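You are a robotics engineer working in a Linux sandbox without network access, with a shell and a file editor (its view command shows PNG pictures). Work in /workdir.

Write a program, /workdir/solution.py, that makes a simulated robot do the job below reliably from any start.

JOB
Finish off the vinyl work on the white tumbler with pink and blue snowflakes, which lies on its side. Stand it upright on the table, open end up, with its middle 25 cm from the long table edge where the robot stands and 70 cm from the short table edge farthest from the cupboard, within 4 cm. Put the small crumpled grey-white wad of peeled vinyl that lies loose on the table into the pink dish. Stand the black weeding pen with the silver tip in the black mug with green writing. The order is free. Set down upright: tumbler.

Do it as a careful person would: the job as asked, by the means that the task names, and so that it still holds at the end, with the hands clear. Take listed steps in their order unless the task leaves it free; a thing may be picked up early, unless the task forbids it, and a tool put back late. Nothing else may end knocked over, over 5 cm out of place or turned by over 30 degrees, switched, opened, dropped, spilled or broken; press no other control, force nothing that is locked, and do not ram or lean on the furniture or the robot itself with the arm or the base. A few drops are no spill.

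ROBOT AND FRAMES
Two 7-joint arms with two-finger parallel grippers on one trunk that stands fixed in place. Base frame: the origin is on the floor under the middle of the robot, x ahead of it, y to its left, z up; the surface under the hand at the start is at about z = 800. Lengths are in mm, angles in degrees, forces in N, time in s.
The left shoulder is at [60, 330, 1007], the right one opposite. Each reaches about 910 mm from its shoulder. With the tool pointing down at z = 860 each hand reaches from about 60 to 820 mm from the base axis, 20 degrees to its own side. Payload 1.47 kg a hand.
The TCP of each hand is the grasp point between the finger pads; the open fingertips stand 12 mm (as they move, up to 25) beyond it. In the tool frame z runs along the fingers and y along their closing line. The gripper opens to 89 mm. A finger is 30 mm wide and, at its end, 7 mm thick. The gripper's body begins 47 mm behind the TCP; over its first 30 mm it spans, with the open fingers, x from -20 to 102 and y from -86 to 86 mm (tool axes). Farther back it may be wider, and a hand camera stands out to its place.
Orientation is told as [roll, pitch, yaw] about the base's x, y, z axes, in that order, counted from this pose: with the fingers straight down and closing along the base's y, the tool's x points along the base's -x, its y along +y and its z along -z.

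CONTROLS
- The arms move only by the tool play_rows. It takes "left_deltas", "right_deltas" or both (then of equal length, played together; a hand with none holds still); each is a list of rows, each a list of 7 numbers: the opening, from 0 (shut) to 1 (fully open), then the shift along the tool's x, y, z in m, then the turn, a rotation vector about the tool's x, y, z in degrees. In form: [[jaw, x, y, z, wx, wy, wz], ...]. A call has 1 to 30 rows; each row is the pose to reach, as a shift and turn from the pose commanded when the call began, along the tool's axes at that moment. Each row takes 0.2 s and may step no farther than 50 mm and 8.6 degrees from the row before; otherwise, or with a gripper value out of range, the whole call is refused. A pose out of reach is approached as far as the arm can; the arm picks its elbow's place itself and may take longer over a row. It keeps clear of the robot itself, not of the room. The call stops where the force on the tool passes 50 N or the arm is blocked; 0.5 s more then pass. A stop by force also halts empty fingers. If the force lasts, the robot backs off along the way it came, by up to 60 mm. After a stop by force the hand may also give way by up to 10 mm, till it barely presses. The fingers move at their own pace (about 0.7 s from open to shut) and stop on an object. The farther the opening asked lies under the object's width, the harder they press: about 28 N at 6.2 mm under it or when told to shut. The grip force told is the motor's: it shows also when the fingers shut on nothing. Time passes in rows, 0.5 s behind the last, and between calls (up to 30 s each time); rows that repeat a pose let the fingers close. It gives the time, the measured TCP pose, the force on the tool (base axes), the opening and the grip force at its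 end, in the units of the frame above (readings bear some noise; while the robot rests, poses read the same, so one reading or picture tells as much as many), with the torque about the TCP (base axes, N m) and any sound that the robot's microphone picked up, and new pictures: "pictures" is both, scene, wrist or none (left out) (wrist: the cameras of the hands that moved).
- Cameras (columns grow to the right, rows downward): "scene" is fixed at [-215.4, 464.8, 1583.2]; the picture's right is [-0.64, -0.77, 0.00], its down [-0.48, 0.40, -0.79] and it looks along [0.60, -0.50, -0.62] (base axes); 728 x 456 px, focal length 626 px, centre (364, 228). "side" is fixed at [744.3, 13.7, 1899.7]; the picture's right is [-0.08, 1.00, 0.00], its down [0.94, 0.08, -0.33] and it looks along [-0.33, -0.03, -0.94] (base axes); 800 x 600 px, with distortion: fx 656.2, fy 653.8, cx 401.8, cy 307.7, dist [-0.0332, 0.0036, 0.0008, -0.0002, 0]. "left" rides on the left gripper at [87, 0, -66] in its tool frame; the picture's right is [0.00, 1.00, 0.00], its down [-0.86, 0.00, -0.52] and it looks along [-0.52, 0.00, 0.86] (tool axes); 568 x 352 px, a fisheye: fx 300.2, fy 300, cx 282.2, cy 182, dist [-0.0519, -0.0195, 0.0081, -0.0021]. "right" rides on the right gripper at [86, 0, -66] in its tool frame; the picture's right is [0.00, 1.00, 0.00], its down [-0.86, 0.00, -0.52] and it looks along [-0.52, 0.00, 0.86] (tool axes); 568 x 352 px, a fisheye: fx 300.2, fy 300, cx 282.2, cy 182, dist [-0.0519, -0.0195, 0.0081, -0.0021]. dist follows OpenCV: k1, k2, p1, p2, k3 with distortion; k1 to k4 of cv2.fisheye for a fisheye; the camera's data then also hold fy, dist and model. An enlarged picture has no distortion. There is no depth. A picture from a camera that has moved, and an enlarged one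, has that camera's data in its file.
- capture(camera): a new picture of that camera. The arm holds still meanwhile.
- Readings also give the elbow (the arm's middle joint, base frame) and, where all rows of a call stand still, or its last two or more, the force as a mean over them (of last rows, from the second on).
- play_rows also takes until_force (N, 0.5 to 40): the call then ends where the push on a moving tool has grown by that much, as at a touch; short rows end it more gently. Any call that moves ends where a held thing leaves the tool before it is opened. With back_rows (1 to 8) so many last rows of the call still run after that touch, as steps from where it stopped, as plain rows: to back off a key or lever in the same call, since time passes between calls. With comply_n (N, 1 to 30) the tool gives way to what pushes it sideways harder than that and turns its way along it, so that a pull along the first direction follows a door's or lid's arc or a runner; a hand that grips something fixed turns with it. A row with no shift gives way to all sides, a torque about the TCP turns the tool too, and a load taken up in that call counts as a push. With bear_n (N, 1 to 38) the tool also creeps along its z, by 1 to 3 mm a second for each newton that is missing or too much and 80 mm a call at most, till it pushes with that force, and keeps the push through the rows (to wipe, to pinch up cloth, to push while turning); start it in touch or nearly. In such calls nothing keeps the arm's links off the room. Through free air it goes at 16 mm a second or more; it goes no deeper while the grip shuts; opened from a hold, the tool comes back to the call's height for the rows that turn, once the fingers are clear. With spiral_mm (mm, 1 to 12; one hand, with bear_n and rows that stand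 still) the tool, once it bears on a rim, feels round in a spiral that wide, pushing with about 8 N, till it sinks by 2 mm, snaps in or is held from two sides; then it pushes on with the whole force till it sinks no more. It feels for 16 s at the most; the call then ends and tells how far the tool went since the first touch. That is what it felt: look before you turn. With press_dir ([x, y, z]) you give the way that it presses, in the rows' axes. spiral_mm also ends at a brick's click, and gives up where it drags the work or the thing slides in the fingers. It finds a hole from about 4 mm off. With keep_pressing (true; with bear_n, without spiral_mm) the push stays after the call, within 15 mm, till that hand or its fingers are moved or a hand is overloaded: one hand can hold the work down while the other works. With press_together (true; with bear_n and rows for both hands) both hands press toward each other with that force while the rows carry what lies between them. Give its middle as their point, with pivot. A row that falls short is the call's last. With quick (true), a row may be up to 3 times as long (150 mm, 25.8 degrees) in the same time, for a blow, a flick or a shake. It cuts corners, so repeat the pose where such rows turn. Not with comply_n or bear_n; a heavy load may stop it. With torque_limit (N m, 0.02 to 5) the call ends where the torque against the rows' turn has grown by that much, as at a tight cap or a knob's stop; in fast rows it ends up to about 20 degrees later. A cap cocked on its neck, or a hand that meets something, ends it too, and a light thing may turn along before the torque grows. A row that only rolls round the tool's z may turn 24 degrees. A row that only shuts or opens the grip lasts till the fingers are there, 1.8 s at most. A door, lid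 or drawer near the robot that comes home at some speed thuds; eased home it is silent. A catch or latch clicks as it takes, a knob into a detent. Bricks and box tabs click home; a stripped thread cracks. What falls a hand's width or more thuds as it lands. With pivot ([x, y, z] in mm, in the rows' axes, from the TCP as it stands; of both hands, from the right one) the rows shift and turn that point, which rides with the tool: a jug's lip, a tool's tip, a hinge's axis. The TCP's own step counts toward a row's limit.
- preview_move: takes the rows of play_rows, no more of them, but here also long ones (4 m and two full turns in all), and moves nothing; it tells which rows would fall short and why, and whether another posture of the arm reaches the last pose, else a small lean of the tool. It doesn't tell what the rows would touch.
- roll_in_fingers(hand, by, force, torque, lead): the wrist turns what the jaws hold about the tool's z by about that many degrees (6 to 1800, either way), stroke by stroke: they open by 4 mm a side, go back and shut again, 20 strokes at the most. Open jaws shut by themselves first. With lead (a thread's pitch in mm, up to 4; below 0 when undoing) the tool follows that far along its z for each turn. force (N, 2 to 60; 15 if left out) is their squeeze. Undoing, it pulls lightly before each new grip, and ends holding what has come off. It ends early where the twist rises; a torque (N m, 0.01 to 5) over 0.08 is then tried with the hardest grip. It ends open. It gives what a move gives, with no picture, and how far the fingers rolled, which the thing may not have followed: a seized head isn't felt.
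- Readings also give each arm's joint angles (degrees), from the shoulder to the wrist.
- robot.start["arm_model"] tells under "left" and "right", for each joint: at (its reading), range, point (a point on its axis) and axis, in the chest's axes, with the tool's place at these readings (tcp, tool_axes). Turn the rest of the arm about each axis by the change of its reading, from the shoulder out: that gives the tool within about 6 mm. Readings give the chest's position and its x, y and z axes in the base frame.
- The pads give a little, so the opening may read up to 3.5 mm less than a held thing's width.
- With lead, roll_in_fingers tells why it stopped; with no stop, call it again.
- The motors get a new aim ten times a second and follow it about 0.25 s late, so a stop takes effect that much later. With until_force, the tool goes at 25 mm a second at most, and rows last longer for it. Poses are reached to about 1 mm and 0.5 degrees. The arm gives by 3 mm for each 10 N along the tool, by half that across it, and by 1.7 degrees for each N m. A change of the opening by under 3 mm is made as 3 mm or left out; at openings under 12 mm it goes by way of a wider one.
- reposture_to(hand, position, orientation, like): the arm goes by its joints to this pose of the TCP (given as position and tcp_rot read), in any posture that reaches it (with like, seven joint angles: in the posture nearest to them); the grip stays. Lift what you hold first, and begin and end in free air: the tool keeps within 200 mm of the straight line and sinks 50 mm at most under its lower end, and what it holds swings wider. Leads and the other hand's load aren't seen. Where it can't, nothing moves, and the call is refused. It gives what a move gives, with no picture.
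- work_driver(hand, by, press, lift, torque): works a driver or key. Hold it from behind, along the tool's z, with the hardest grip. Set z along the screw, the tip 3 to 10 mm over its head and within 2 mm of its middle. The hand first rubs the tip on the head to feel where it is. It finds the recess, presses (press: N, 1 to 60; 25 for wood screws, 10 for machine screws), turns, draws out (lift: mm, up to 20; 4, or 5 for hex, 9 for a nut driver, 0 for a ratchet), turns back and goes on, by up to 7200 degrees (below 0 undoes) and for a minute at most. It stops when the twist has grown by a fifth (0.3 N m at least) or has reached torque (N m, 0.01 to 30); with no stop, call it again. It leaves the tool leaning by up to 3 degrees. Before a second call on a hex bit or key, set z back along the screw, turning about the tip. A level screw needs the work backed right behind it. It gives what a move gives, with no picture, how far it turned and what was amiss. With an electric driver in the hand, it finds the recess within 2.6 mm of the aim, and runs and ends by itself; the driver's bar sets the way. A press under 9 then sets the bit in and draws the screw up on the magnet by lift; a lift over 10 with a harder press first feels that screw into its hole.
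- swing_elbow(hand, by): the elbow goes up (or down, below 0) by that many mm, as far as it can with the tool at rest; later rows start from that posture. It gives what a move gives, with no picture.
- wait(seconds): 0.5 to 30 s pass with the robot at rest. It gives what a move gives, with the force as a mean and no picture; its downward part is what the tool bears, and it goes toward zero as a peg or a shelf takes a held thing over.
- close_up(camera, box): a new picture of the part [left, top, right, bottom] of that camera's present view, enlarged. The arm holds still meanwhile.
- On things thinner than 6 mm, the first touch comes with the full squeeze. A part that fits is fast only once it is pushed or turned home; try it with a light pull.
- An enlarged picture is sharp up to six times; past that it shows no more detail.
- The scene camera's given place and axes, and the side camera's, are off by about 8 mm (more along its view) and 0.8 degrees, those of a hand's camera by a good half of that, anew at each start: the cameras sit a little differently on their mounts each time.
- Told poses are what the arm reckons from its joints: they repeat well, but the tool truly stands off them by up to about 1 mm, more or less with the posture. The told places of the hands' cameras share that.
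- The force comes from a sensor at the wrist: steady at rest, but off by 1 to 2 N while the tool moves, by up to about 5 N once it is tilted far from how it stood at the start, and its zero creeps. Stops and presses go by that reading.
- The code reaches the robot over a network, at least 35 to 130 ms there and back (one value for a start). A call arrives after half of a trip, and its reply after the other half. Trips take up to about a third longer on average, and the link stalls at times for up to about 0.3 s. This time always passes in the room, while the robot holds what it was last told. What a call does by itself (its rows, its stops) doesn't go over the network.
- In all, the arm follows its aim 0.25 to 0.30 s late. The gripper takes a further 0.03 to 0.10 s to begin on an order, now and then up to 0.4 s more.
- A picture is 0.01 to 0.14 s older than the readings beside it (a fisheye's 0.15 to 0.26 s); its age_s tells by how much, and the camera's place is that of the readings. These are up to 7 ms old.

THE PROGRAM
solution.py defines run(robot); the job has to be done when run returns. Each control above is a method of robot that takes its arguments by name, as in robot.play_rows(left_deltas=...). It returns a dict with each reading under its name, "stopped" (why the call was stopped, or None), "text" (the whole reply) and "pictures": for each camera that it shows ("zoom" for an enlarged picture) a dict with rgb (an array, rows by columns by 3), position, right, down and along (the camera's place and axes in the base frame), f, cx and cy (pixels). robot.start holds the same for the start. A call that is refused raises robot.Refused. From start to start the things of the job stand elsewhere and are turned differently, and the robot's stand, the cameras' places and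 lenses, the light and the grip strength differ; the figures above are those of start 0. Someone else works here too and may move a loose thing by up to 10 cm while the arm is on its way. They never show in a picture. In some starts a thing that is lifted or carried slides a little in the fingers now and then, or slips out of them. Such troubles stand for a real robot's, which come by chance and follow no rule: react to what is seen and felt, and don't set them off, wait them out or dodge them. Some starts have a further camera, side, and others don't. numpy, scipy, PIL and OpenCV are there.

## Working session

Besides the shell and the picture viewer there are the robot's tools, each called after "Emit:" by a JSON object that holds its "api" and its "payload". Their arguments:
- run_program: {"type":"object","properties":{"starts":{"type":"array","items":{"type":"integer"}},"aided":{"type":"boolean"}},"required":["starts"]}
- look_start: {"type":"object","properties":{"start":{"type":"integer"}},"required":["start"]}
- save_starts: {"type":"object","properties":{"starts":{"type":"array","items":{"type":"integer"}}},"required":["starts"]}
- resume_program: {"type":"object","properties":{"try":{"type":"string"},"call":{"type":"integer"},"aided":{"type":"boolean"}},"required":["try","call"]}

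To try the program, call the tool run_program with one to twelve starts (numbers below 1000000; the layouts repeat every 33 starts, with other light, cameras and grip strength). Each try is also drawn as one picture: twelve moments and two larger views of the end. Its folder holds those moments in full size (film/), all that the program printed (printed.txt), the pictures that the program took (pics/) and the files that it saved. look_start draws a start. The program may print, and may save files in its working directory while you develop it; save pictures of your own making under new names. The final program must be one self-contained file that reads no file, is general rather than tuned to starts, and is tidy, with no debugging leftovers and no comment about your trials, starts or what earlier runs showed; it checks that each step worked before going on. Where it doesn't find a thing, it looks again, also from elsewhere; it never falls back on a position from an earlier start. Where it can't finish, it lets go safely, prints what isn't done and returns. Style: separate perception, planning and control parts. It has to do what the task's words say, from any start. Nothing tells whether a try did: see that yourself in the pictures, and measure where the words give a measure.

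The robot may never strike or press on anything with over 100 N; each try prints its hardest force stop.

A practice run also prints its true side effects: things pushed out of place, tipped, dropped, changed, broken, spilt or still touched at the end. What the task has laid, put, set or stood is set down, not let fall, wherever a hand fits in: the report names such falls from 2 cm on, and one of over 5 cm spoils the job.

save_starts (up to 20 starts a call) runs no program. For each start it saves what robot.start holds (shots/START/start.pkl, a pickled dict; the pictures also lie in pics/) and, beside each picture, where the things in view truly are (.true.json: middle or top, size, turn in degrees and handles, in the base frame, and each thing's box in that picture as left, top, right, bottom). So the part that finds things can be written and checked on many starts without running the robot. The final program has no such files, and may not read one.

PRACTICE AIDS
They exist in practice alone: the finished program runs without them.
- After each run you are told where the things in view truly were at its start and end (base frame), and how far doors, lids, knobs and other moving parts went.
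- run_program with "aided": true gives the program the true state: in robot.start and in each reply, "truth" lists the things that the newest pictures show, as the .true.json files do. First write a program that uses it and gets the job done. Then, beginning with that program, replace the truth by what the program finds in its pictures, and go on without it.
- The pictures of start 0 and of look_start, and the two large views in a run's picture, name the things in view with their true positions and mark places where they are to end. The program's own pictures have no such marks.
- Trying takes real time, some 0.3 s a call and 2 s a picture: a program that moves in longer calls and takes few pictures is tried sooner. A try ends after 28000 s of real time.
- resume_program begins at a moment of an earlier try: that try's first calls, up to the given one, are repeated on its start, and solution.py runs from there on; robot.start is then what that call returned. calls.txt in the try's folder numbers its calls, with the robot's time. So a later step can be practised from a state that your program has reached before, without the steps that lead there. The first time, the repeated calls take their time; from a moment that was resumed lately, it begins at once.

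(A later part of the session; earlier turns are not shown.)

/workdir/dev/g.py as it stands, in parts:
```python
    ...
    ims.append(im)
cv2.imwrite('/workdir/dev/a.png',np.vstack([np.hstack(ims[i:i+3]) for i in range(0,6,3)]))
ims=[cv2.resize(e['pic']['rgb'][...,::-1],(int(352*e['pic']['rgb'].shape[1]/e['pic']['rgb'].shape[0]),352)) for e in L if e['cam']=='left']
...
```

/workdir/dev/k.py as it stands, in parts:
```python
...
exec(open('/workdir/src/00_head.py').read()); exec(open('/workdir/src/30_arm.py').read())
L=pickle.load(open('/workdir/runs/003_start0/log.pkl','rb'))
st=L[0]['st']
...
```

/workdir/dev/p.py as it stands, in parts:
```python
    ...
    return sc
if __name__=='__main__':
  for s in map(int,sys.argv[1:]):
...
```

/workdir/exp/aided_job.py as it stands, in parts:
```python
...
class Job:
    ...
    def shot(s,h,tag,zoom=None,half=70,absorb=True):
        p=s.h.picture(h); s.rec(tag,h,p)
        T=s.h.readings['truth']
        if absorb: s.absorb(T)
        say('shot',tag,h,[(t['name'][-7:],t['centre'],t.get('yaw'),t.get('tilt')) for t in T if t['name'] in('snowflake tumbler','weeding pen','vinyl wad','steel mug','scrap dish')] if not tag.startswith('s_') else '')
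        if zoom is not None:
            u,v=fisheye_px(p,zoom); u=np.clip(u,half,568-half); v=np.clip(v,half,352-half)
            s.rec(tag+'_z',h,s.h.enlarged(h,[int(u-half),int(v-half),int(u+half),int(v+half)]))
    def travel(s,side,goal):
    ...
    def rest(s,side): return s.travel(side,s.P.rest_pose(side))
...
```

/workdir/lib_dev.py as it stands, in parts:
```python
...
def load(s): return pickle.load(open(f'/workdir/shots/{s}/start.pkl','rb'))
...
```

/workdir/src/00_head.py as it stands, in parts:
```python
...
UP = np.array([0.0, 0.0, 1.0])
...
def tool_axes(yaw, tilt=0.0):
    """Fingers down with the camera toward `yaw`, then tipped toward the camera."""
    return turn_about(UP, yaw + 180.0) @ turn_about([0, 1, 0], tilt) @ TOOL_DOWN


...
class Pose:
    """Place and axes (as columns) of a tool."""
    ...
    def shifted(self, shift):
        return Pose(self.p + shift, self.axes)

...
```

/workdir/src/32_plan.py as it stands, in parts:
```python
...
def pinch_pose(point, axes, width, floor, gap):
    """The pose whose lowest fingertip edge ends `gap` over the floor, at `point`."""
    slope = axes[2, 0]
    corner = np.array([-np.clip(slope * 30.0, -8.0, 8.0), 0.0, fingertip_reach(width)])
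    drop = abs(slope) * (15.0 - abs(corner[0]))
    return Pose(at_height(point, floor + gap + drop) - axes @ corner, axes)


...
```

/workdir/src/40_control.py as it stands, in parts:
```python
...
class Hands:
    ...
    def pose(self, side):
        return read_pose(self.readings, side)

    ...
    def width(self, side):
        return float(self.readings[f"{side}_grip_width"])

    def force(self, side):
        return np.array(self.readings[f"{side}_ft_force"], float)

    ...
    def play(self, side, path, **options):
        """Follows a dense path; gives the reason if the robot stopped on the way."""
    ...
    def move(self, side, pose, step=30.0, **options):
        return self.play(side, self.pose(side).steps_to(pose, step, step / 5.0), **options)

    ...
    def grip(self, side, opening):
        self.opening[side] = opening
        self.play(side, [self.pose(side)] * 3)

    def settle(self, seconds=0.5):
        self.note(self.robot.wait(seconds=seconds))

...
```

```bash
cd /workdir; grep -v "^shot s_" runs/005_start0/trace.txt | sed 's/, /,/g' | awk '/===== wad/{f=1} f' | grep -v "^shot" | cut -c1-230 | grep -v " 88.8 0.[0-9] q.* None \[\]" 
```

```text
===== wad
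   46.9 play r 3 [478.3,158.4,890.6] [-0.1,-0.4,165.1] F [-0.2,0.1,-0.2] T [-0.02,-0.03,0.0] w 41.6 0.0 q [55,39,-8,75,6,67,61] None []
   50.1 play r 9 [477.1,157.9,826.6] [0.2,0.0,165.1] F [0.4,0.1,0.1] T [-0.03,0.05,0.01] w 41.6 0.0 q [55,42,-8,80,6,58,61] None []
   51.2 play r 3 [478.1,158.9,828.4] [0.2,0.1,165.1] F [-0.1,-0.4,2.2] T [-0.07,0.03,0.0] w 14.0 28.1 q [55,42,-8,79,6,59,61] stopped in row 1 (right hand): the force on the tool passed its limit at 50 N (the readings are from aft
   preview every row is in reach
   52.8 play r 3 [477.4,158.7,855.8] [0.2,0.1,165.1] F [0.1,0.0,-0.6] T [0.0,0.03,0.0] w 14.0 27.8 q [55,40,-8,78,6,62,61] None ['stops so far: 1,the hardest at 50 N']
   56.9 play r 17 [364.0,131.9,881.4] [0.0,-0.2,120.1] F [0.1,0.1,-0.4] T [-0.02,0.03,0.01] w 14.0 28.2 q [70,21,-15,105,7,55,112] None ['stops so far: 1,the hardest at 50 N']
   58.9 play r 4 [363.5,131.8,850.4] [0.0,-0.2,120.2] F [0.4,0.1,0.1] T [-0.02,0.06,0.0] w 14.0 28.0 q [69,24,-14,106,8,50,112] None ['stops so far: 1,the hardest at 50 N']
   63.3 play r 19 [364.1,131.4,832.7] [-0.2,0.3,119.7] F [0.0,-0.2,1.9] T [-0.06,0.07,-0.01] w 14.0 27.6 q [69,25,-14,107,8,48,112] None ['stops so far: 1,the hardest at 50 N']
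nominal [363.5 131.7 831.9]
F [ 0.2 -0.1  2.4]
   65.9 play r 3 [364.1,131.5,831.5] [-0.2,0.3,119.7] F [0.2,0.1,0.0] T [-0.02,0.04,0.0] w 26.7 0.0 q [69,26,-14,107,8,48,112] None ['stops so far: 1,the hardest at 50 N']
   67.8 play r 6 [363.0,132.1,911.6] [0.3,-0.1,120.2] F [0.2,0.0,-0.6] T [-0.02,0.03,-0.01] w 26.7 0.1 q [69,19,-14,102,6,60,113] None ['stops so far: 1,the hardest at 50 N']
   69.5 play r 3 [363.2,132.3,911.8] [0.3,-0.1,120.2] F [0.3,0.1,-0.2] T [-0.02,0.04,-0.01] w 88.3 0.0 q [69,19,-14,102,6,60,113] None ['stops so far: 1,the hardest at 50 N']
   74.5 play r 20 [362.5,105.2,991.7] [-4.1,29.7,-98.3] F [0.3,0.4,0.0] T [-0.05,0.04,0.02] w 88.3 0.1 q [62,-4,-11,126,30,38,-53] None ['stops so far: 1,the hardest at 50 N']
   75.6 play r 2 [362.5,102.1,998.3] [0.0,31.1,-82.3] F [0.1,0.3,-0.4] T [-0.02,0.03,0.01] w 88.3 0.1 q [61,-3,-13,123,34,44,-71] None ['stops so far: 1,the hardest at 50 N']
===== pen
   77.2 play r 4 [352.4,93.9,1109.2] [-0.1,31.0,-82.3] F [0.1,0.0,-0.3] T [0.01,0.03,0.02] w 88.3 0.2 q [66,-9,-18,112,24,58,-60] None ['stops so far: 1,the hardest at 50 N']
   80.2 repo r 0 [339.7,-599.9,1140.3] [0.1,14.9,145.0] F [0.4,0.0,-0.1] T [0.0,0.08,-0.02] w 88.3 0.0 q [-44,-28,-1,119,2,74,-10] None ['stops so far: 1,the hardest at 50 N']
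   82.0 play r 6 [340.8,-599.6,1140.4] [0.0,15.0,145.0] F [0.2,-0.2,0.1] T [0.01,0.03,0.0] w 88.3 0.0 q [-44,-28,-1,119,2,74,-10] None ['stops so far: 1,the hardest at 50 N']
   83.9 play l 6 [339.8,599.5,1140.0] [0.0,15.0,-145.0] F [0.4,-0.2,0.5] T [0.0,0.07,0.01] w 88.8 0.0 q [-56,-28,7,120,7,74,-15] None ['stops so far: 1,the hardest at 50 N']
   87.1 repo l 0 [188.8,-172.5,1109.9] [0.0,31.0,64.7] F [0.4,0.1,0.3] T [0.0,0.03,-0.03] w 88.8 0.0 q [66,-9,1,112,27,58,-59] None ['stops so far: 1,the hardest at 50 N']
   88.9 play l 6 [255.3,-312.1,1039.5] [-0.1,30.9,64.6] F [-0.1,0.1,0.6] T [0.0,-0.02,-0.01] w 88.8 0.1 q [64,23,4,84,26,54,-60] None ['stops so far: 1,the hardest at 50 N']
   92.1 play l 8 [256.7,-0.3,988.0] [0.2,15.0,120.6] F [0.5,0.3,0.3] T [-0.04,0.08,-0.02] w 88.8 0.1 q [57,-29,2,145,2,49,-2] None ['stops so far: 1,the hardest at 50 N']
   96.9 play l 9 [312.0,9.6,891.6] [0.0,-14.8,-179.5] F [0.2,0.1,0.0] T [-0.03,0.04,0.0] w 88.8 0.1 q [45,1,1,127,12,62,40] None ['stops so far: 1,the hardest at 50 N']
   99.3 play l 3 [312.0,9.5,892.1] [0.0,-14.8,-179.6] F [0.1,0.1,0.0] T [-0.02,0.02,0.0] w 36.0 0.1 q [45,1,1,127,12,62,40] None ['stops so far: 1,the hardest at 50 N']
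   102.6 play l 9 [295.2,9.3,829.2] [-0.1,-14.8,179.9] F [0.4,0.1,-0.1] T [-0.03,0.06,0.02] w 36.0 0.1 q [46,6,3,133,14,51,39] None ['stops so far: 1,the hardest at 50 N']
   104.3 play l 3 [295.1,9.4,829.0] [-0.1,-14.8,179.9] F [0.2,0.2,-0.1] T [-0.03,0.05,0.01] w 13.2 27.9 q [46,6,3,133,14,51,39] None ['stops so far: 1,the hardest at 50 N']
   preview every row is in reach
   106.2 play l 4 [295.4,9.3,860.3] [-0.1,-14.8,179.9] F [-0.1,0.0,-0.1] T [-0.01,-0.03,0.0] w 13.2 28.2 q [46,2,3,132,13,56,40] None ['stops so far: 1,the hardest at 50 N']
   112.9 play l 30 [262.6,-203.8,961.9] [32.7,32.9,115.8] F [0.1,0.2,0.1] T [-0.01,0.01,-0.01] w 12.5 28.4 q [49,7,12,121,60,39,-58] None ['stops so far: 1,the hardest at 50 N']
   117.7 play l 21 [238.7,-345.1,1028.5] [0.7,67.0,45.5] F [-0.2,0.3,0.3] T [0.01,-0.03,0.06] w 12.5 28.0 q [49,34,14,82,67,64,-107] None ['stops so far: 1,the hardest at 50 N']
side view 26.836718844952486 [  53.1 -175.2 1190.5]
   120.0 play r 6 [340.1,-599.7,1139.7] [0.0,14.9,145.0] F [0.4,-0.1,0.0] T [0.01,0.05,0.0] w 88.3 0.0 q [-44,-28,-1,120,2,74,-10] None ['stops so far: 1,the hardest at 50 N']
TRAVEL STOP it found no way there; nothing moved
   124.4 play l 12 [240.3,-345.8,937.4] [-0.5,66.9,44.4] F [0.0,0.2,0.3] T [0.03,-0.03,0.01] w 12.5 27.3 q [48,41,16,84,69,59,-117] None ['stops so far: 1,the hardest at 50 N']
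   128.4 play l 27 [240.3,-346.2,925.2] [-0.6,67.0,44.4] F [-0.1,-0.5,0.7] T [0.0,-0.01,0.0] w 12.5 28.2 q [48,42,16,84,69,59,-118] stopped in row 17 (left hand): the force on the tool changed by as much as was asked; the commande
nominal [ 239.7 -345.6  919.1]
F [-0.3 -0.3  0.9]
   131.0 play l 3 [240.6,-346.2,925.3] [0.6,67.0,45.4] F [-0.3,-0.2,0.5] T [0.04,-0.06,0.01] w 32.1 0.1 q [48,42,16,84,69,59,-118] None ['stops so far: 1,the hardest at 50 N']
   133.5 play l 9 [267.7,-315.8,1026.9] [-0.8,66.9,44.2] F [-0.4,0.1,0.4] T [0.01,-0.04,0.03] w 32.1 0.1 q [44,32,16,85,65,66,-110] None ['stops so far: 1,the hardest at 50 N']
   135.2 play l 3 [268.0,-315.9,1026.1] [-0.8,66.9,44.2] F [-0.2,-0.1,0.4] T [0.02,-0.02,-0.01] w 88.3 0.0 q [43,32,16,85,65,66,-110] None ['stops so far: 1,the hardest at 50 N']
   137.2 play l 6 [254.0,-311.4,1059.1] [0.2,31.0,64.8] F [0.1,0.4,0.1] T [-0.06,0.01,0.0] w 88.3 0.1 q [64,22,4,82,26,57,-59] None ['stops so far: 1,the hardest at 50 N']
===== tumbler
   139.5 play l 6 [187.3,-172.8,1110.3] [0.2,31.1,64.8] F [0.0,-0.1,0.7] T [0.04,-0.02,-0.02] w 88.3 0.1 q [62,-9,5,112,28,58,-59] None ['stops so far: 1,the hardest at 50 N']
   142.0 repo l 0 [471.2,312.4,1109.7] [0.2,59.9,123.1] F [0.3,0.1,0.7] T [0.06,0.08,-0.05] w 88.3 0.1 q [-25,-27,0,136,63,74,-104] None ['stops so far: 1,the hardest at 50 N']
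   143.4 play l 4 [471.2,311.5,991.0] [0.1,60.0,123.2] F [0.5,0.1,0.4] T [0.03,0.08,-0.06] w 88.3 0.1 q [-22,-18,-1,147,70,65,-122] None ['stops so far: 1,the hardest at 50 N']
   145.2 play l 4 [470.9,312.1,1110.3] [0.1,59.9,123.2] F [0.4,0.2,0.2] T [0.0,0.05,-0.06] w 88.3 0.1 q [-25,-27,0,137,63,74,-104] None ['stops so far: 1,the hardest at 50 N']
   148.0 repo l 0 [594.2,174.8,1109.8] [-0.3,31.0,163.6] F [0.3,0.2,0.6] T [-0.03,0.09,-0.02] w 88.3 0.0 q [14,-8,2,114,0,43,0] None ['stops so far: 1,the hardest at 50 N']
   149.8 play l 5 [599.2,174.9,1065.2] [0.3,30.8,164.3] F [0.2,0.2,0.1] T [-0.02,0.06,-0.01] w 88.3 0.0 q [14,-6,2,119,0,36,0] None ['stops so far: 1,the hardest at 50 N']
   152.6 play l 6 [662.7,153.0,925.6] [0.2,-11.7,157.8] F [0.0,-0.1,0.1] T [-0.02,-0.02,0.0] w 88.3 0.0 q [16,48,2,52,-2,92,-5] None ['stops so far: 1,the hardest at 50 N']
   153.8 play l 3 [662.5,153.1,926.0] [0.2,-11.6,157.8] F [0.3,-0.1,0.4] T [0.0,0.05,0.01] w 88.3 0.1 q [16,48,2,52,-2,92,-5] None ['stops so far: 1,the hardest at 50 N']
   157.9 play l 11 [646.1,159.9,842.1] [0.0,-12.1,157.9] F [0.3,0.1,0.5] T [-0.04,0.04,0.01] w 88.3 0.2 q [17,45,0,70,-1,76,-5] None ['stops so far: 1,the hardest at 50 N']
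   159.4 play l 3 [646.0,159.7,842.0] [0.0,-12.1,157.9] F [0.2,0.1,0.2] T [-0.02,0.05,0.01] w 74.1 28.6 q [17,45,0,70,-1,76,-5] None ['stops so far: 1,the hardest at 50 N']
   preview every row is in reach
   161.4 play l 4 [646.3,159.6,872.4] [-0.1,-12.2,157.9] F [0.0,-0.2,-2.4] T [-0.03,-0.08,-0.01] w 74.1 27.7 q [17,44,0,68,-1,81,-5] None ['stops so far: 1,the hardest at 50 N']
   168.1 play l 30 [493.3,262.4,946.8] [28.4,51.6,108.5] F [-0.4,-0.3,-2.0] T [0.06,-0.06,0.02] w 73.6 27.7 q [-23,16,9,112,44,89,-115] None ['stops so far: 1,the hardest at 50 N']
   171.3 play l 13 [431.8,304.7,936.4] [0.4,77.5,60.2] F [-0.4,-0.2,-2.3] T [0.05,-0.01,0.03] w 73.6 27.9 q [-31,30,10,104,38,112,-148] None ['stops so far: 1,the hardest at 50 N']
side view 29.0 [ 529.5  156.5 1077.4]
   176.2 play r 20 [512.5,88.2,1082.9] [-16.7,67.1,-83.7] F [0.2,0.0,0.6] T [-0.06,-0.01,0.02] w 88.3 0.0 q [16,24,8,88,66,82,-103] None ['stops so far: 1,the hardest at 50 N']
   178.0 play r 2 [529.7,154.7,1077.4] [-0.8,69.8,-56.1] F [0.3,0.3,0.3] T [-0.06,0.01,0.04] w 88.3 0.1 q [20,46,11,57,61,91,-103] None ['stops so far: 1,the hardest at 50 N']
   179.0 play l 1 [431.8,304.3,928.8] [-0.9,78.1,59.4] F [-0.6,0.4,-2.3] T [0.05,-0.04,0.11] w 73.6 27.5 q [-32,31,10,105,38,111,-149] None ['stops so far: 1,the hardest at 50 N']
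   183.2 play l 26 [432.6,303.8,913.0] [-0.9,78.0,58.9] F [-0.4,0.0,0.5] T [0.13,-0.07,0.04] w 73.6 27.5 q [-31,33,10,104,37,110,-150] stopped in row 18 (left hand): the force on the tool changed by as much as was asked; the comma
nominal [432.4 304.2 911. ]
F [-0.5  0.   0.7]
   185.8 play l 3 [432.6,303.8,913.0] [-0.9,78.0,58.9] F [-0.3,0.3,0.6] T [0.04,-0.02,0.05] w 88.8 0.1 q [-31,33,10,104,37,110,-150] None ['stops so far: 1,the hardest at 50 N']
   189.3 play l 14 [474.6,376.9,1038.6] [-0.6,78.0,59.6] F [-0.5,0.3,0.1] T [0.0,0.0,0.08] w 88.8 0.1 q [-37,36,11,80,40,130,-137] None ['stops so far: 1,the hardest at 50 N']
   190.6 play l 3 [474.5,376.8,1038.2] [-0.5,78.1,59.6] F [-0.4,0.2,0.2] T [0.01,-0.01,0.07] w 88.8 0.1 q [-37,36,11,80,40,130,-137] None ['stops so far: 1,the hardest at 50 N']
   196.1 play r 20 [356.0,-530.2,1133.5] [-6.9,16.8,155.9] F [0.5,0.0,0.2] T [-0.01,0.09,0.0] w 88.3 0.1 q [-37,-34,-3,125,10,75,-18] None ['stops so far: 1,the hardest at 50 N']
   197.2 play r 2 [340.6,-600.3,1139.9] [0.0,14.9,145.0] F [0.5,-0.1,0.0] T [0.0,0.08,0.0] w 88.3 0.1 q [-42,-28,-2,119,2,74,-10] None ['stops so far: 1,the hardest at 50 N']
   199.7 play l 8 [328.7,307.2,1110.4] [-0.9,78.1,59.3] F [0.0,0.2,0.6] T [0.05,0.0,0.02] w 88.8 0.0 q [-42,0,12,116,42,132,-143] None ['stops so far: 1,the hardest at 50 N']
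   203.3 repo l 0 [465.3,297.4,1149.2] [-0.1,30.8,175.5] F [0.1,0.1,0.2] T [-0.01,0.02,-0.01] w 88.8 0.0 q [5,-37,0,131,0,54,0] None ['stops so far: 1,the hardest at 50 N']
   205.3 play l 7 [389.5,303.0,1148.4] [0.0,31.3,175.2] F [0.5,-0.1,0.5] T [-0.01,0.1,-0.01] w 88.8 0.1 q [5,-53,0,140,0,61,0] None ['stops so far: 1,the hardest at 50 N']
   207.6 play l 7 [465.7,296.8,1147.9] [0.0,31.1,175.2] F [0.2,-0.1,0.5] T [0.0,0.05,-0.01] w 88.8 0.0 q [4,-37,0,132,0,54,0] None ['stops so far: 1,the hardest at 50 N']
   209.3 repo l 0 [339.2,600.5,1140.2] [0.0,15.0,-144.9] F [0.4,0.2,0.0] T [-0.03,0.05,-0.01] w 88.8 0.0 q [-45,-28,-1,120,2,74,-11] None ['stops so far: 1,the hardest at 50 N']
   211.3 play l 6 [340.9,599.5,1139.5] [-0.1,15.0,-145.1] F [0.4,0.3,0.2] T [-0.06,0.05,0.0] w 88.8 0.1 q [-45,-28,0,120,2,74,-11] None ['stops so far: 1,the hardest at 50 N']
```

View /workdir/runs/005_start0/film.png

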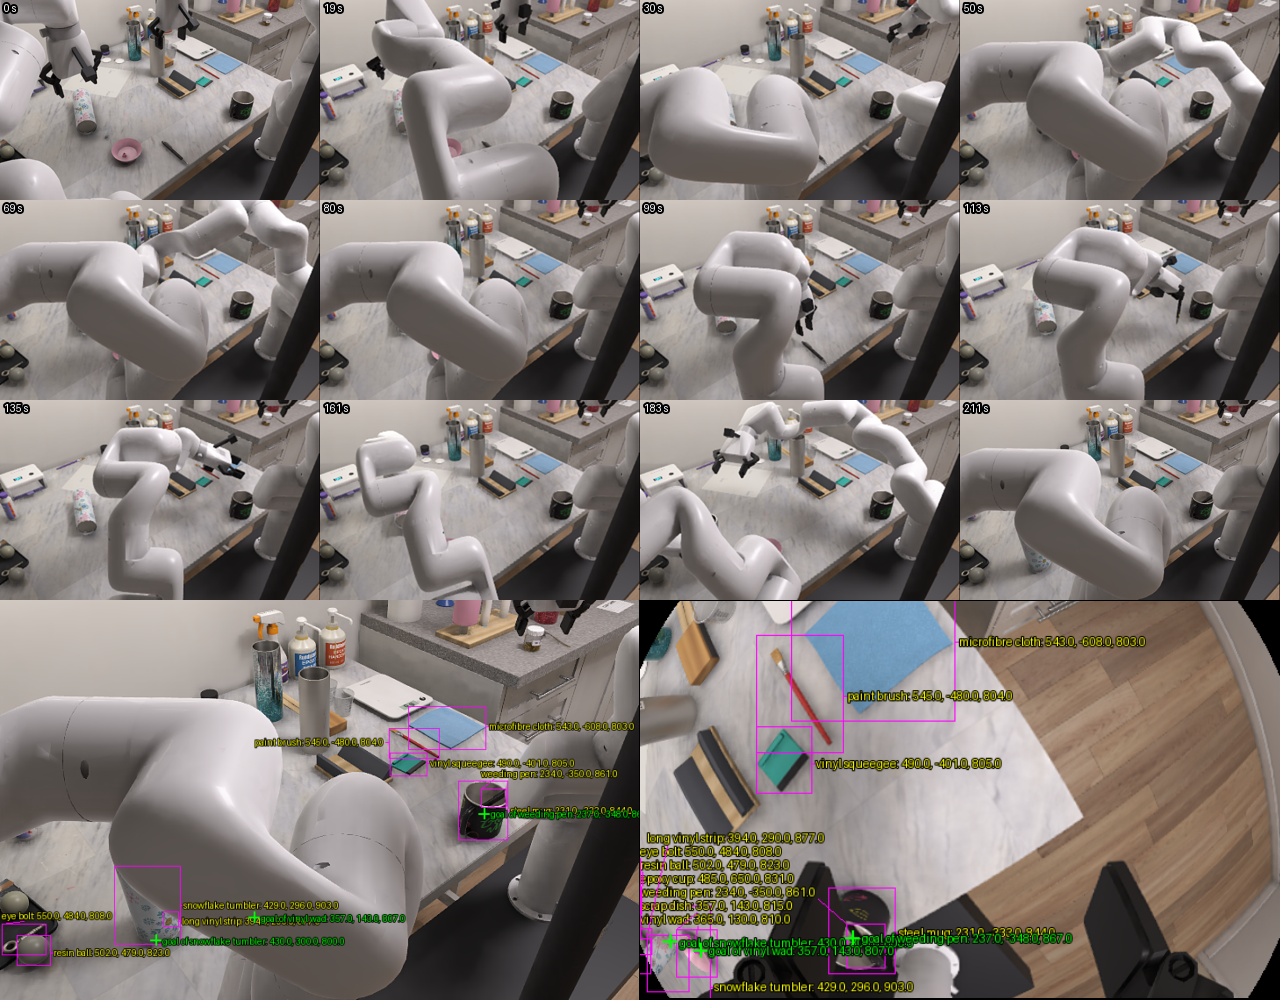

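```bash
cd /workdir; cat > dev/show.py <<'E'
import pickle,cv2,numpy as np,sys,re
def sheet(ims,cols,out='/workdir/dev/a.png',W=426,H=264):
    T=[]
    for im,t in ims:
        s=min(W/im.shape[1],H/im.shape[0]); r=cv2.resize(im,None,fx=s,fy=s,interpolation=cv2.INTER_AREA if s<1 else cv2.INTER_LINEAR)[:H,:W]
        c=np.zeros((H,W,3),np.uint8); c[:r.shape[0],:r.shape[1]]=r if r.ndim==3 else r[...,None]; cv2.putText(c,t,(4,14),0,.45,(0,255,255),1); T.append(c)
    while len(T)%cols: T.append(T[0]*0)
    cv2.imwrite(out,np.vstack([np.hstack(T[i:i+cols]) for i in range(0,len(T),cols)]))
if __name__=='__main__':
    ims=[]
    for d in sys.argv[3:]:
        for e in pickle.load(open(d+'/log.pkl','rb')):
            if re.fullmatch(sys.argv[1],e['tag']): ims.append((e['pic']['rgb'][...,::-1].copy(),d.split('start')[-1]+' '+e['cam'][0]+' '+e['tag']))
    sheet(ims,int(sys.argv[2]))
E
python3 dev/show.py '(wad|pen|tumbler)_(hover|at|closed|over|down|away|check_z|inhand_z)|wad_z|tend_z' 4 runs/005_start0; grep "^shot pen" runs/005_start0/trace.txt | sed "s/.*\(shot [a-z_]*\).*\(('ing pen[^)]*)\).*/\1 \2/"
```

```text
shot pen ('ing pen', [248.0, 9.0, 807.0], -90.0, 90)
shot pen_hover ('ing pen', [248.0, 9.0, 807.0], -90.0, 90)
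shot pen_at ('ing pen', [248.0, 9.0, 807.0], -90.0, 90)
shot pen_closed ('ing pen', [248.0, 9.0, 807.0], -90.0, 90)
shot pen_lift ('ing pen', [248.0, 9.0, 838.0], -90.0, 90)
shot pen_over ('ing pen', [226.0, -356.0, 979.0], 171.0, 172)
shot pen_inhand ('ing pen', [226.0, -355.0, 979.0], 171.0, 172)
shot pen_down ('ing pen', [228.0, -357.0, 876.0], 166.0, 172)
shot pen_open ('ing pen', [234.0, -350.0, 861.0], 133.0, 138)
shot pen_away ('ing pen', [234.0, -350.0, 861.0], 133.0, 138)
shot pen_check ('ing pen', [234.0, -350.0, 861.0], 133.0, 138)
```

View /workdir/dev/a.png

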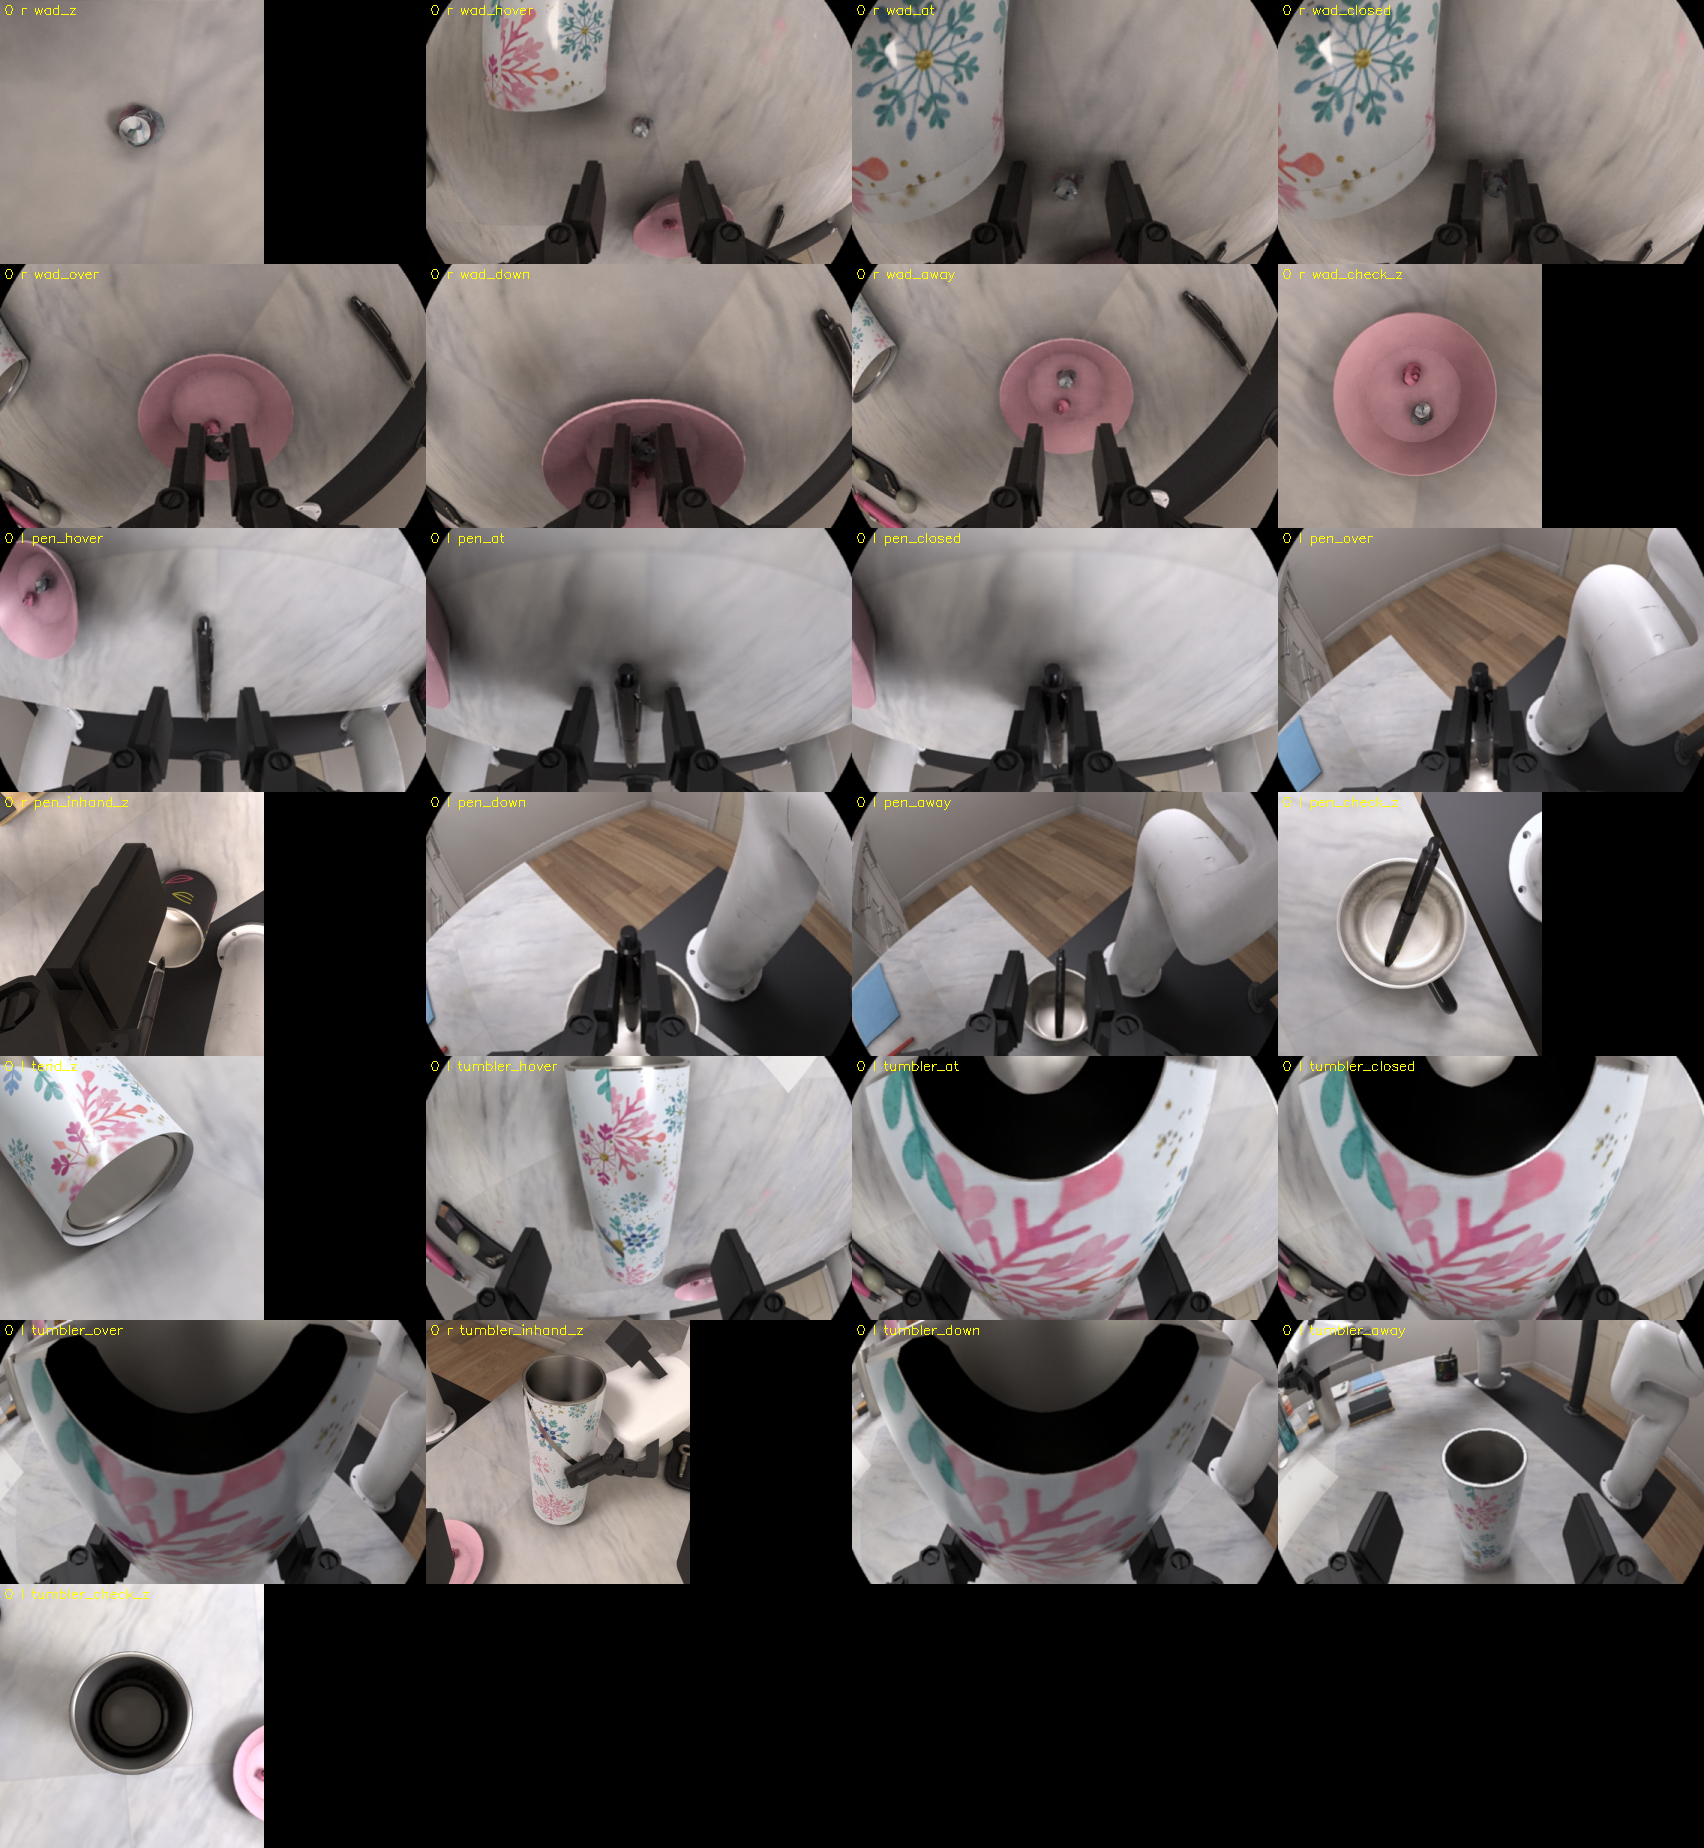

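```bash
cd /workdir; sed '/^def run/,$d' exp/aided_job.py > exp/aj.py; cat > exp/e3.py <<'E'
def run(robot):
    j=Job(robot); H=j.h; sc=j.sc
    j.rest('right')
    A=tool_axes(0,0)
    j.travel('left',Pose(np.array([400,330,900.]),A))
    for w in (42,25,14,0):
        H.grip('left',w); H.move('left',Pose(np.array([400,330,831.]),A),10)
        r=H.move('left',Pose(np.array([400,330,820.]),A),0.5,until_force=2); H.settle()
        print('touch',w,H.width('left'),H.pose('left').p[2],H.force('left'),bool(r))
        H.move('left',Pose(np.array([400,330,850.]),A),10)
    j.travel('left',Pose(np.array([400,330,950.]),A))
    for k,(yaw,gap,steps) in enumerate([(-15,1.5,(24,20.5,17,13.5,10,0)),(30,1.5,(24,20.5,17,13.5,10,0)),(75,1.5,(24,20.5,17,13.5,10,0)),(-15,1.5,(24,0)),(30,1.5,(0,)),(75,1.5,(0,)),(-15,3.5,(0,)),(30,3.5,(0,)),(75,3.5,(0,))]):
        H.grip('left',42); P=pinch_pose(sc.wad.centre,tool_axes(yaw+60,0),16,800,gap)
        j.travel('left',P.shifted(70*UP)); j.shot('left','h'); P=pinch_pose(sc.wad.centre,tool_axes(yaw+60,0),16,800,gap)
        H.move('left',P.shifted(8*UP),10); H.move('left',P,3,until_force=4)
        out=[]
        for w in steps:
            H.opening['left']=w; r=H.play('left',[H.pose('left')]); out.append((w,H.width('left'),H.readings['left_finger_force'],H.force('left')[2],round(H.pose('left').p[2],1),r and r[30:90]))
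        print(k,yaw,gap,sc.wad.centre,out)
        H.grip('left',30); H.move('left',P.shifted(70*UP)); j.shot('left','h')
E
cat src/00_head.py src/10_things.py src/30_arm.py src/31_room.py src/32_plan.py src/40_control.py exp/aj.py exp/e3.py > solution.py
```

```text
(no output)
```

Emit:
{"api": "run_program", "payload": {"starts": [0], "aided": true}}

```text
start 0: the program ran to its end; ended at 164 s after 124 calls; force stops 1, the hardest at 50 N; side effects: none; picture: runs/006_start0/film.png
truly, at the start (base frame, mm): snowflake tumbler middle [638.0, 163.0, 837.0], turned -112.0 degrees; craft table top [630.0, 150.0, 800.0], turned -90.0 degrees; vinyl wad middle [478.0, 158.0, 806.0], turned -44.0 degrees; scrap dish middle [357.0, 143.0, 815.0], turned 103.0 degrees; weeding pen middle [248.0, 9.0, 807.0], turned -90.0 degrees; steel mug middle [232.0, -333.0, 844.0], turned -161.0 degrees; vinyl overhang middle [542.0, 201.0, 836.0], its own corners [[538.0, 202.0, 800.0], [538.0, 202.0, 800.0], [546.0, 199.0, 800.0], [546.0, 199.0, 800.0]], 39% lying open; vinyl wad middle [353.0, 157.0, 811.0], turned 103.0 degrees; weeding pen button middle [315.0, 10.0, 806.0], slid to -0.0 (shut 0.0, open 5.0); resin ball middle [502.0, 479.0, 823.0], turned -90.0 degrees; tumbler cradle middle [545.0, -270.0, 821.0], turned -90.0 degrees; eye bolt middle [550.0, 484.0, 808.0], turned 100.0 degrees
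truly, at the end (base frame, mm): snowflake tumbler middle [639.0, 166.0, 837.0], turned -112.0 degrees; craft table top [630.0, 150.0, 800.0], turned -90.0 degrees; vinyl wad middle [489.0, 130.0, 806.0], turned 78.0 degrees; scrap dish middle [357.0, 143.0, 815.0], turned 103.0 degrees; weeding pen middle [248.0, 9.0, 807.0], turned -90.0 degrees; steel mug middle [232.0, -333.0, 844.0], turned -161.0 degrees; vinyl overhang middle [543.0, 203.0, 836.0], its own corners [[538.0, 202.0, 800.0], [538.0, 202.0, 800.0], [546.0, 199.0, 800.0], [546.0, 199.0, 800.0]], 40% lying open; long vinyl strip middle [603.0, 150.0, 814.0], its own corners [[644.0, 122.0, 829.0], [550.0, 185.0, 803.0], [554.0, 189.0, 801.0], [646.0, 123.0, 824.0]], 100% lying open; vinyl wad middle [353.0, 157.0, 811.0], turned 103.0 degrees; weeding pen button middle [315.0, 10.0, 806.0], slid to -0.0 (shut 0.0, open 5.0); resin ball middle [502.0, 479.0, 823.0], turned -90.0 degrees; resin ball middle [620.0, 473.0, 826.0], turned -90.0 degrees; eye bolt middle [550.0, 484.0, 808.0], turned 100.0 degrees; vinyl sheet middle [843.0, -16.0, 800.0], its own corners [[663.0, -4.0, 800.0], [796.0, -190.0, 800.0], [1023.0, -27.0, 800.0], [889.0, 159.0, 800.0]], 100% lying open; microfibre cloth middle [543.0, -608.0, 803.0], its own corners [[466.0, -533.0, 803.0], [470.0, -680.0, 805.0], [617.0, -680.0, 804.0], [613.0, -533.0, 803.0]], 100% lying open; tool tray middle [609.0, 504.0, 804.0], turned -77.0 degrees
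truly, parts that move: weeding pen button slides from 0 (shut) to 5 (open) mm: -0 at the start, -0 to -0 on the way, -0 at the end
touch 42 41.6 824.1 [0.1 0.1 0.1] True
touch 25 24.8 825.2 [0.1 0.1 0.2] True
touch 14 13.6 825.4 [0.1 0.  0.1] True
touch 0 0.0 824.4 [0.3 0.2 1.1] True
0 -15 1.5 [478. 158. 806.] [(24, 23.9, 0.1, np.float64(0.0), np.float64(827.1), None), (20.5, 20.0, 0.1, np.float64(0.1), np.float64(827.1), None), (17, 17.2, 0.0, np.float64(0.0), np.float64(827.1), None), (13.5, 16.8, 17.8, np.float64(0.0), np.float64(827.1), None), (10, 16.8, 17.7, np.float64(0.1), np.float64(827.1), None), (0, 16.8, 17.8, np.float64(0.0), np.float64(827.1), None)]
1 30 1.5 [478. 158. 806.] [(24, 23.7, 0.1, np.float64(0.2), np.float64(826.9), None), (20.5, 20.9, 0.1, np.float64(0.1), np.float64(826.9), None), (17, 16.8, 0.1, np.float64(0.3), np.float64(826.9), None), (13.5, 14.0, 0.6, np.float64(0.3), np.float64(826.7), None), (10, 13.6, 14.8, np.float64(0.6), np.float64(826.9), None), (0, 13.6, 28.2, np.float64(0.7), np.float64(827.1), None)]
2 75 1.5 [477. 157. 806.] [(24, 23.9, 0.1, np.float64(0.0), np.float64(826.7), None), (20.5, 20.0, 0.1, np.float64(-0.1), np.float64(826.6), None), (17, 17.2, 0.1, np.float64(-0.1), np.float64(826.6), None), (13.5, 14.8, 18.0, np.float64(0.0), np.float64(826.6), None), (10, 14.8, 18.2, np.float64(0.0), np.float64(826.6), None), (0, 14.8, 18.1, np.float64(0.0), np.float64(826.6), None)]
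3 -15 1.5 [476. 157. 806.] [(24, 23.9, 0.0, np.float64(0.0), np.float64(826.4), None), (0, 16.8, 27.4, np.float64(0.0), np.float64(826.4), None)]
4 30 1.5 [476. 157. 806.] [(0, 13.6, 28.0, np.float64(0.2), np.float64(826.6), None)]
5 75 1.5 [475. 157. 806.] [(0, 15.3, 28.2, np.float64(0.3), np.float64(826.2), None)]
6 -15 3.5 [474. 156. 806.] [(0, 0.0, 22.4, np.float64(0.0), np.float64(829.5), 'the force on the tool passed its limit at 50 N (the readings')]
7 30 3.5 [491. 132. 806.] [(0, 13.2, 27.8, np.float64(0.1), np.float64(829.0), None)]
8 75 3.5 [491. 131. 806.] [(0, 15.5, 28.2, np.float64(0.2), np.float64(828.6), None)]
```

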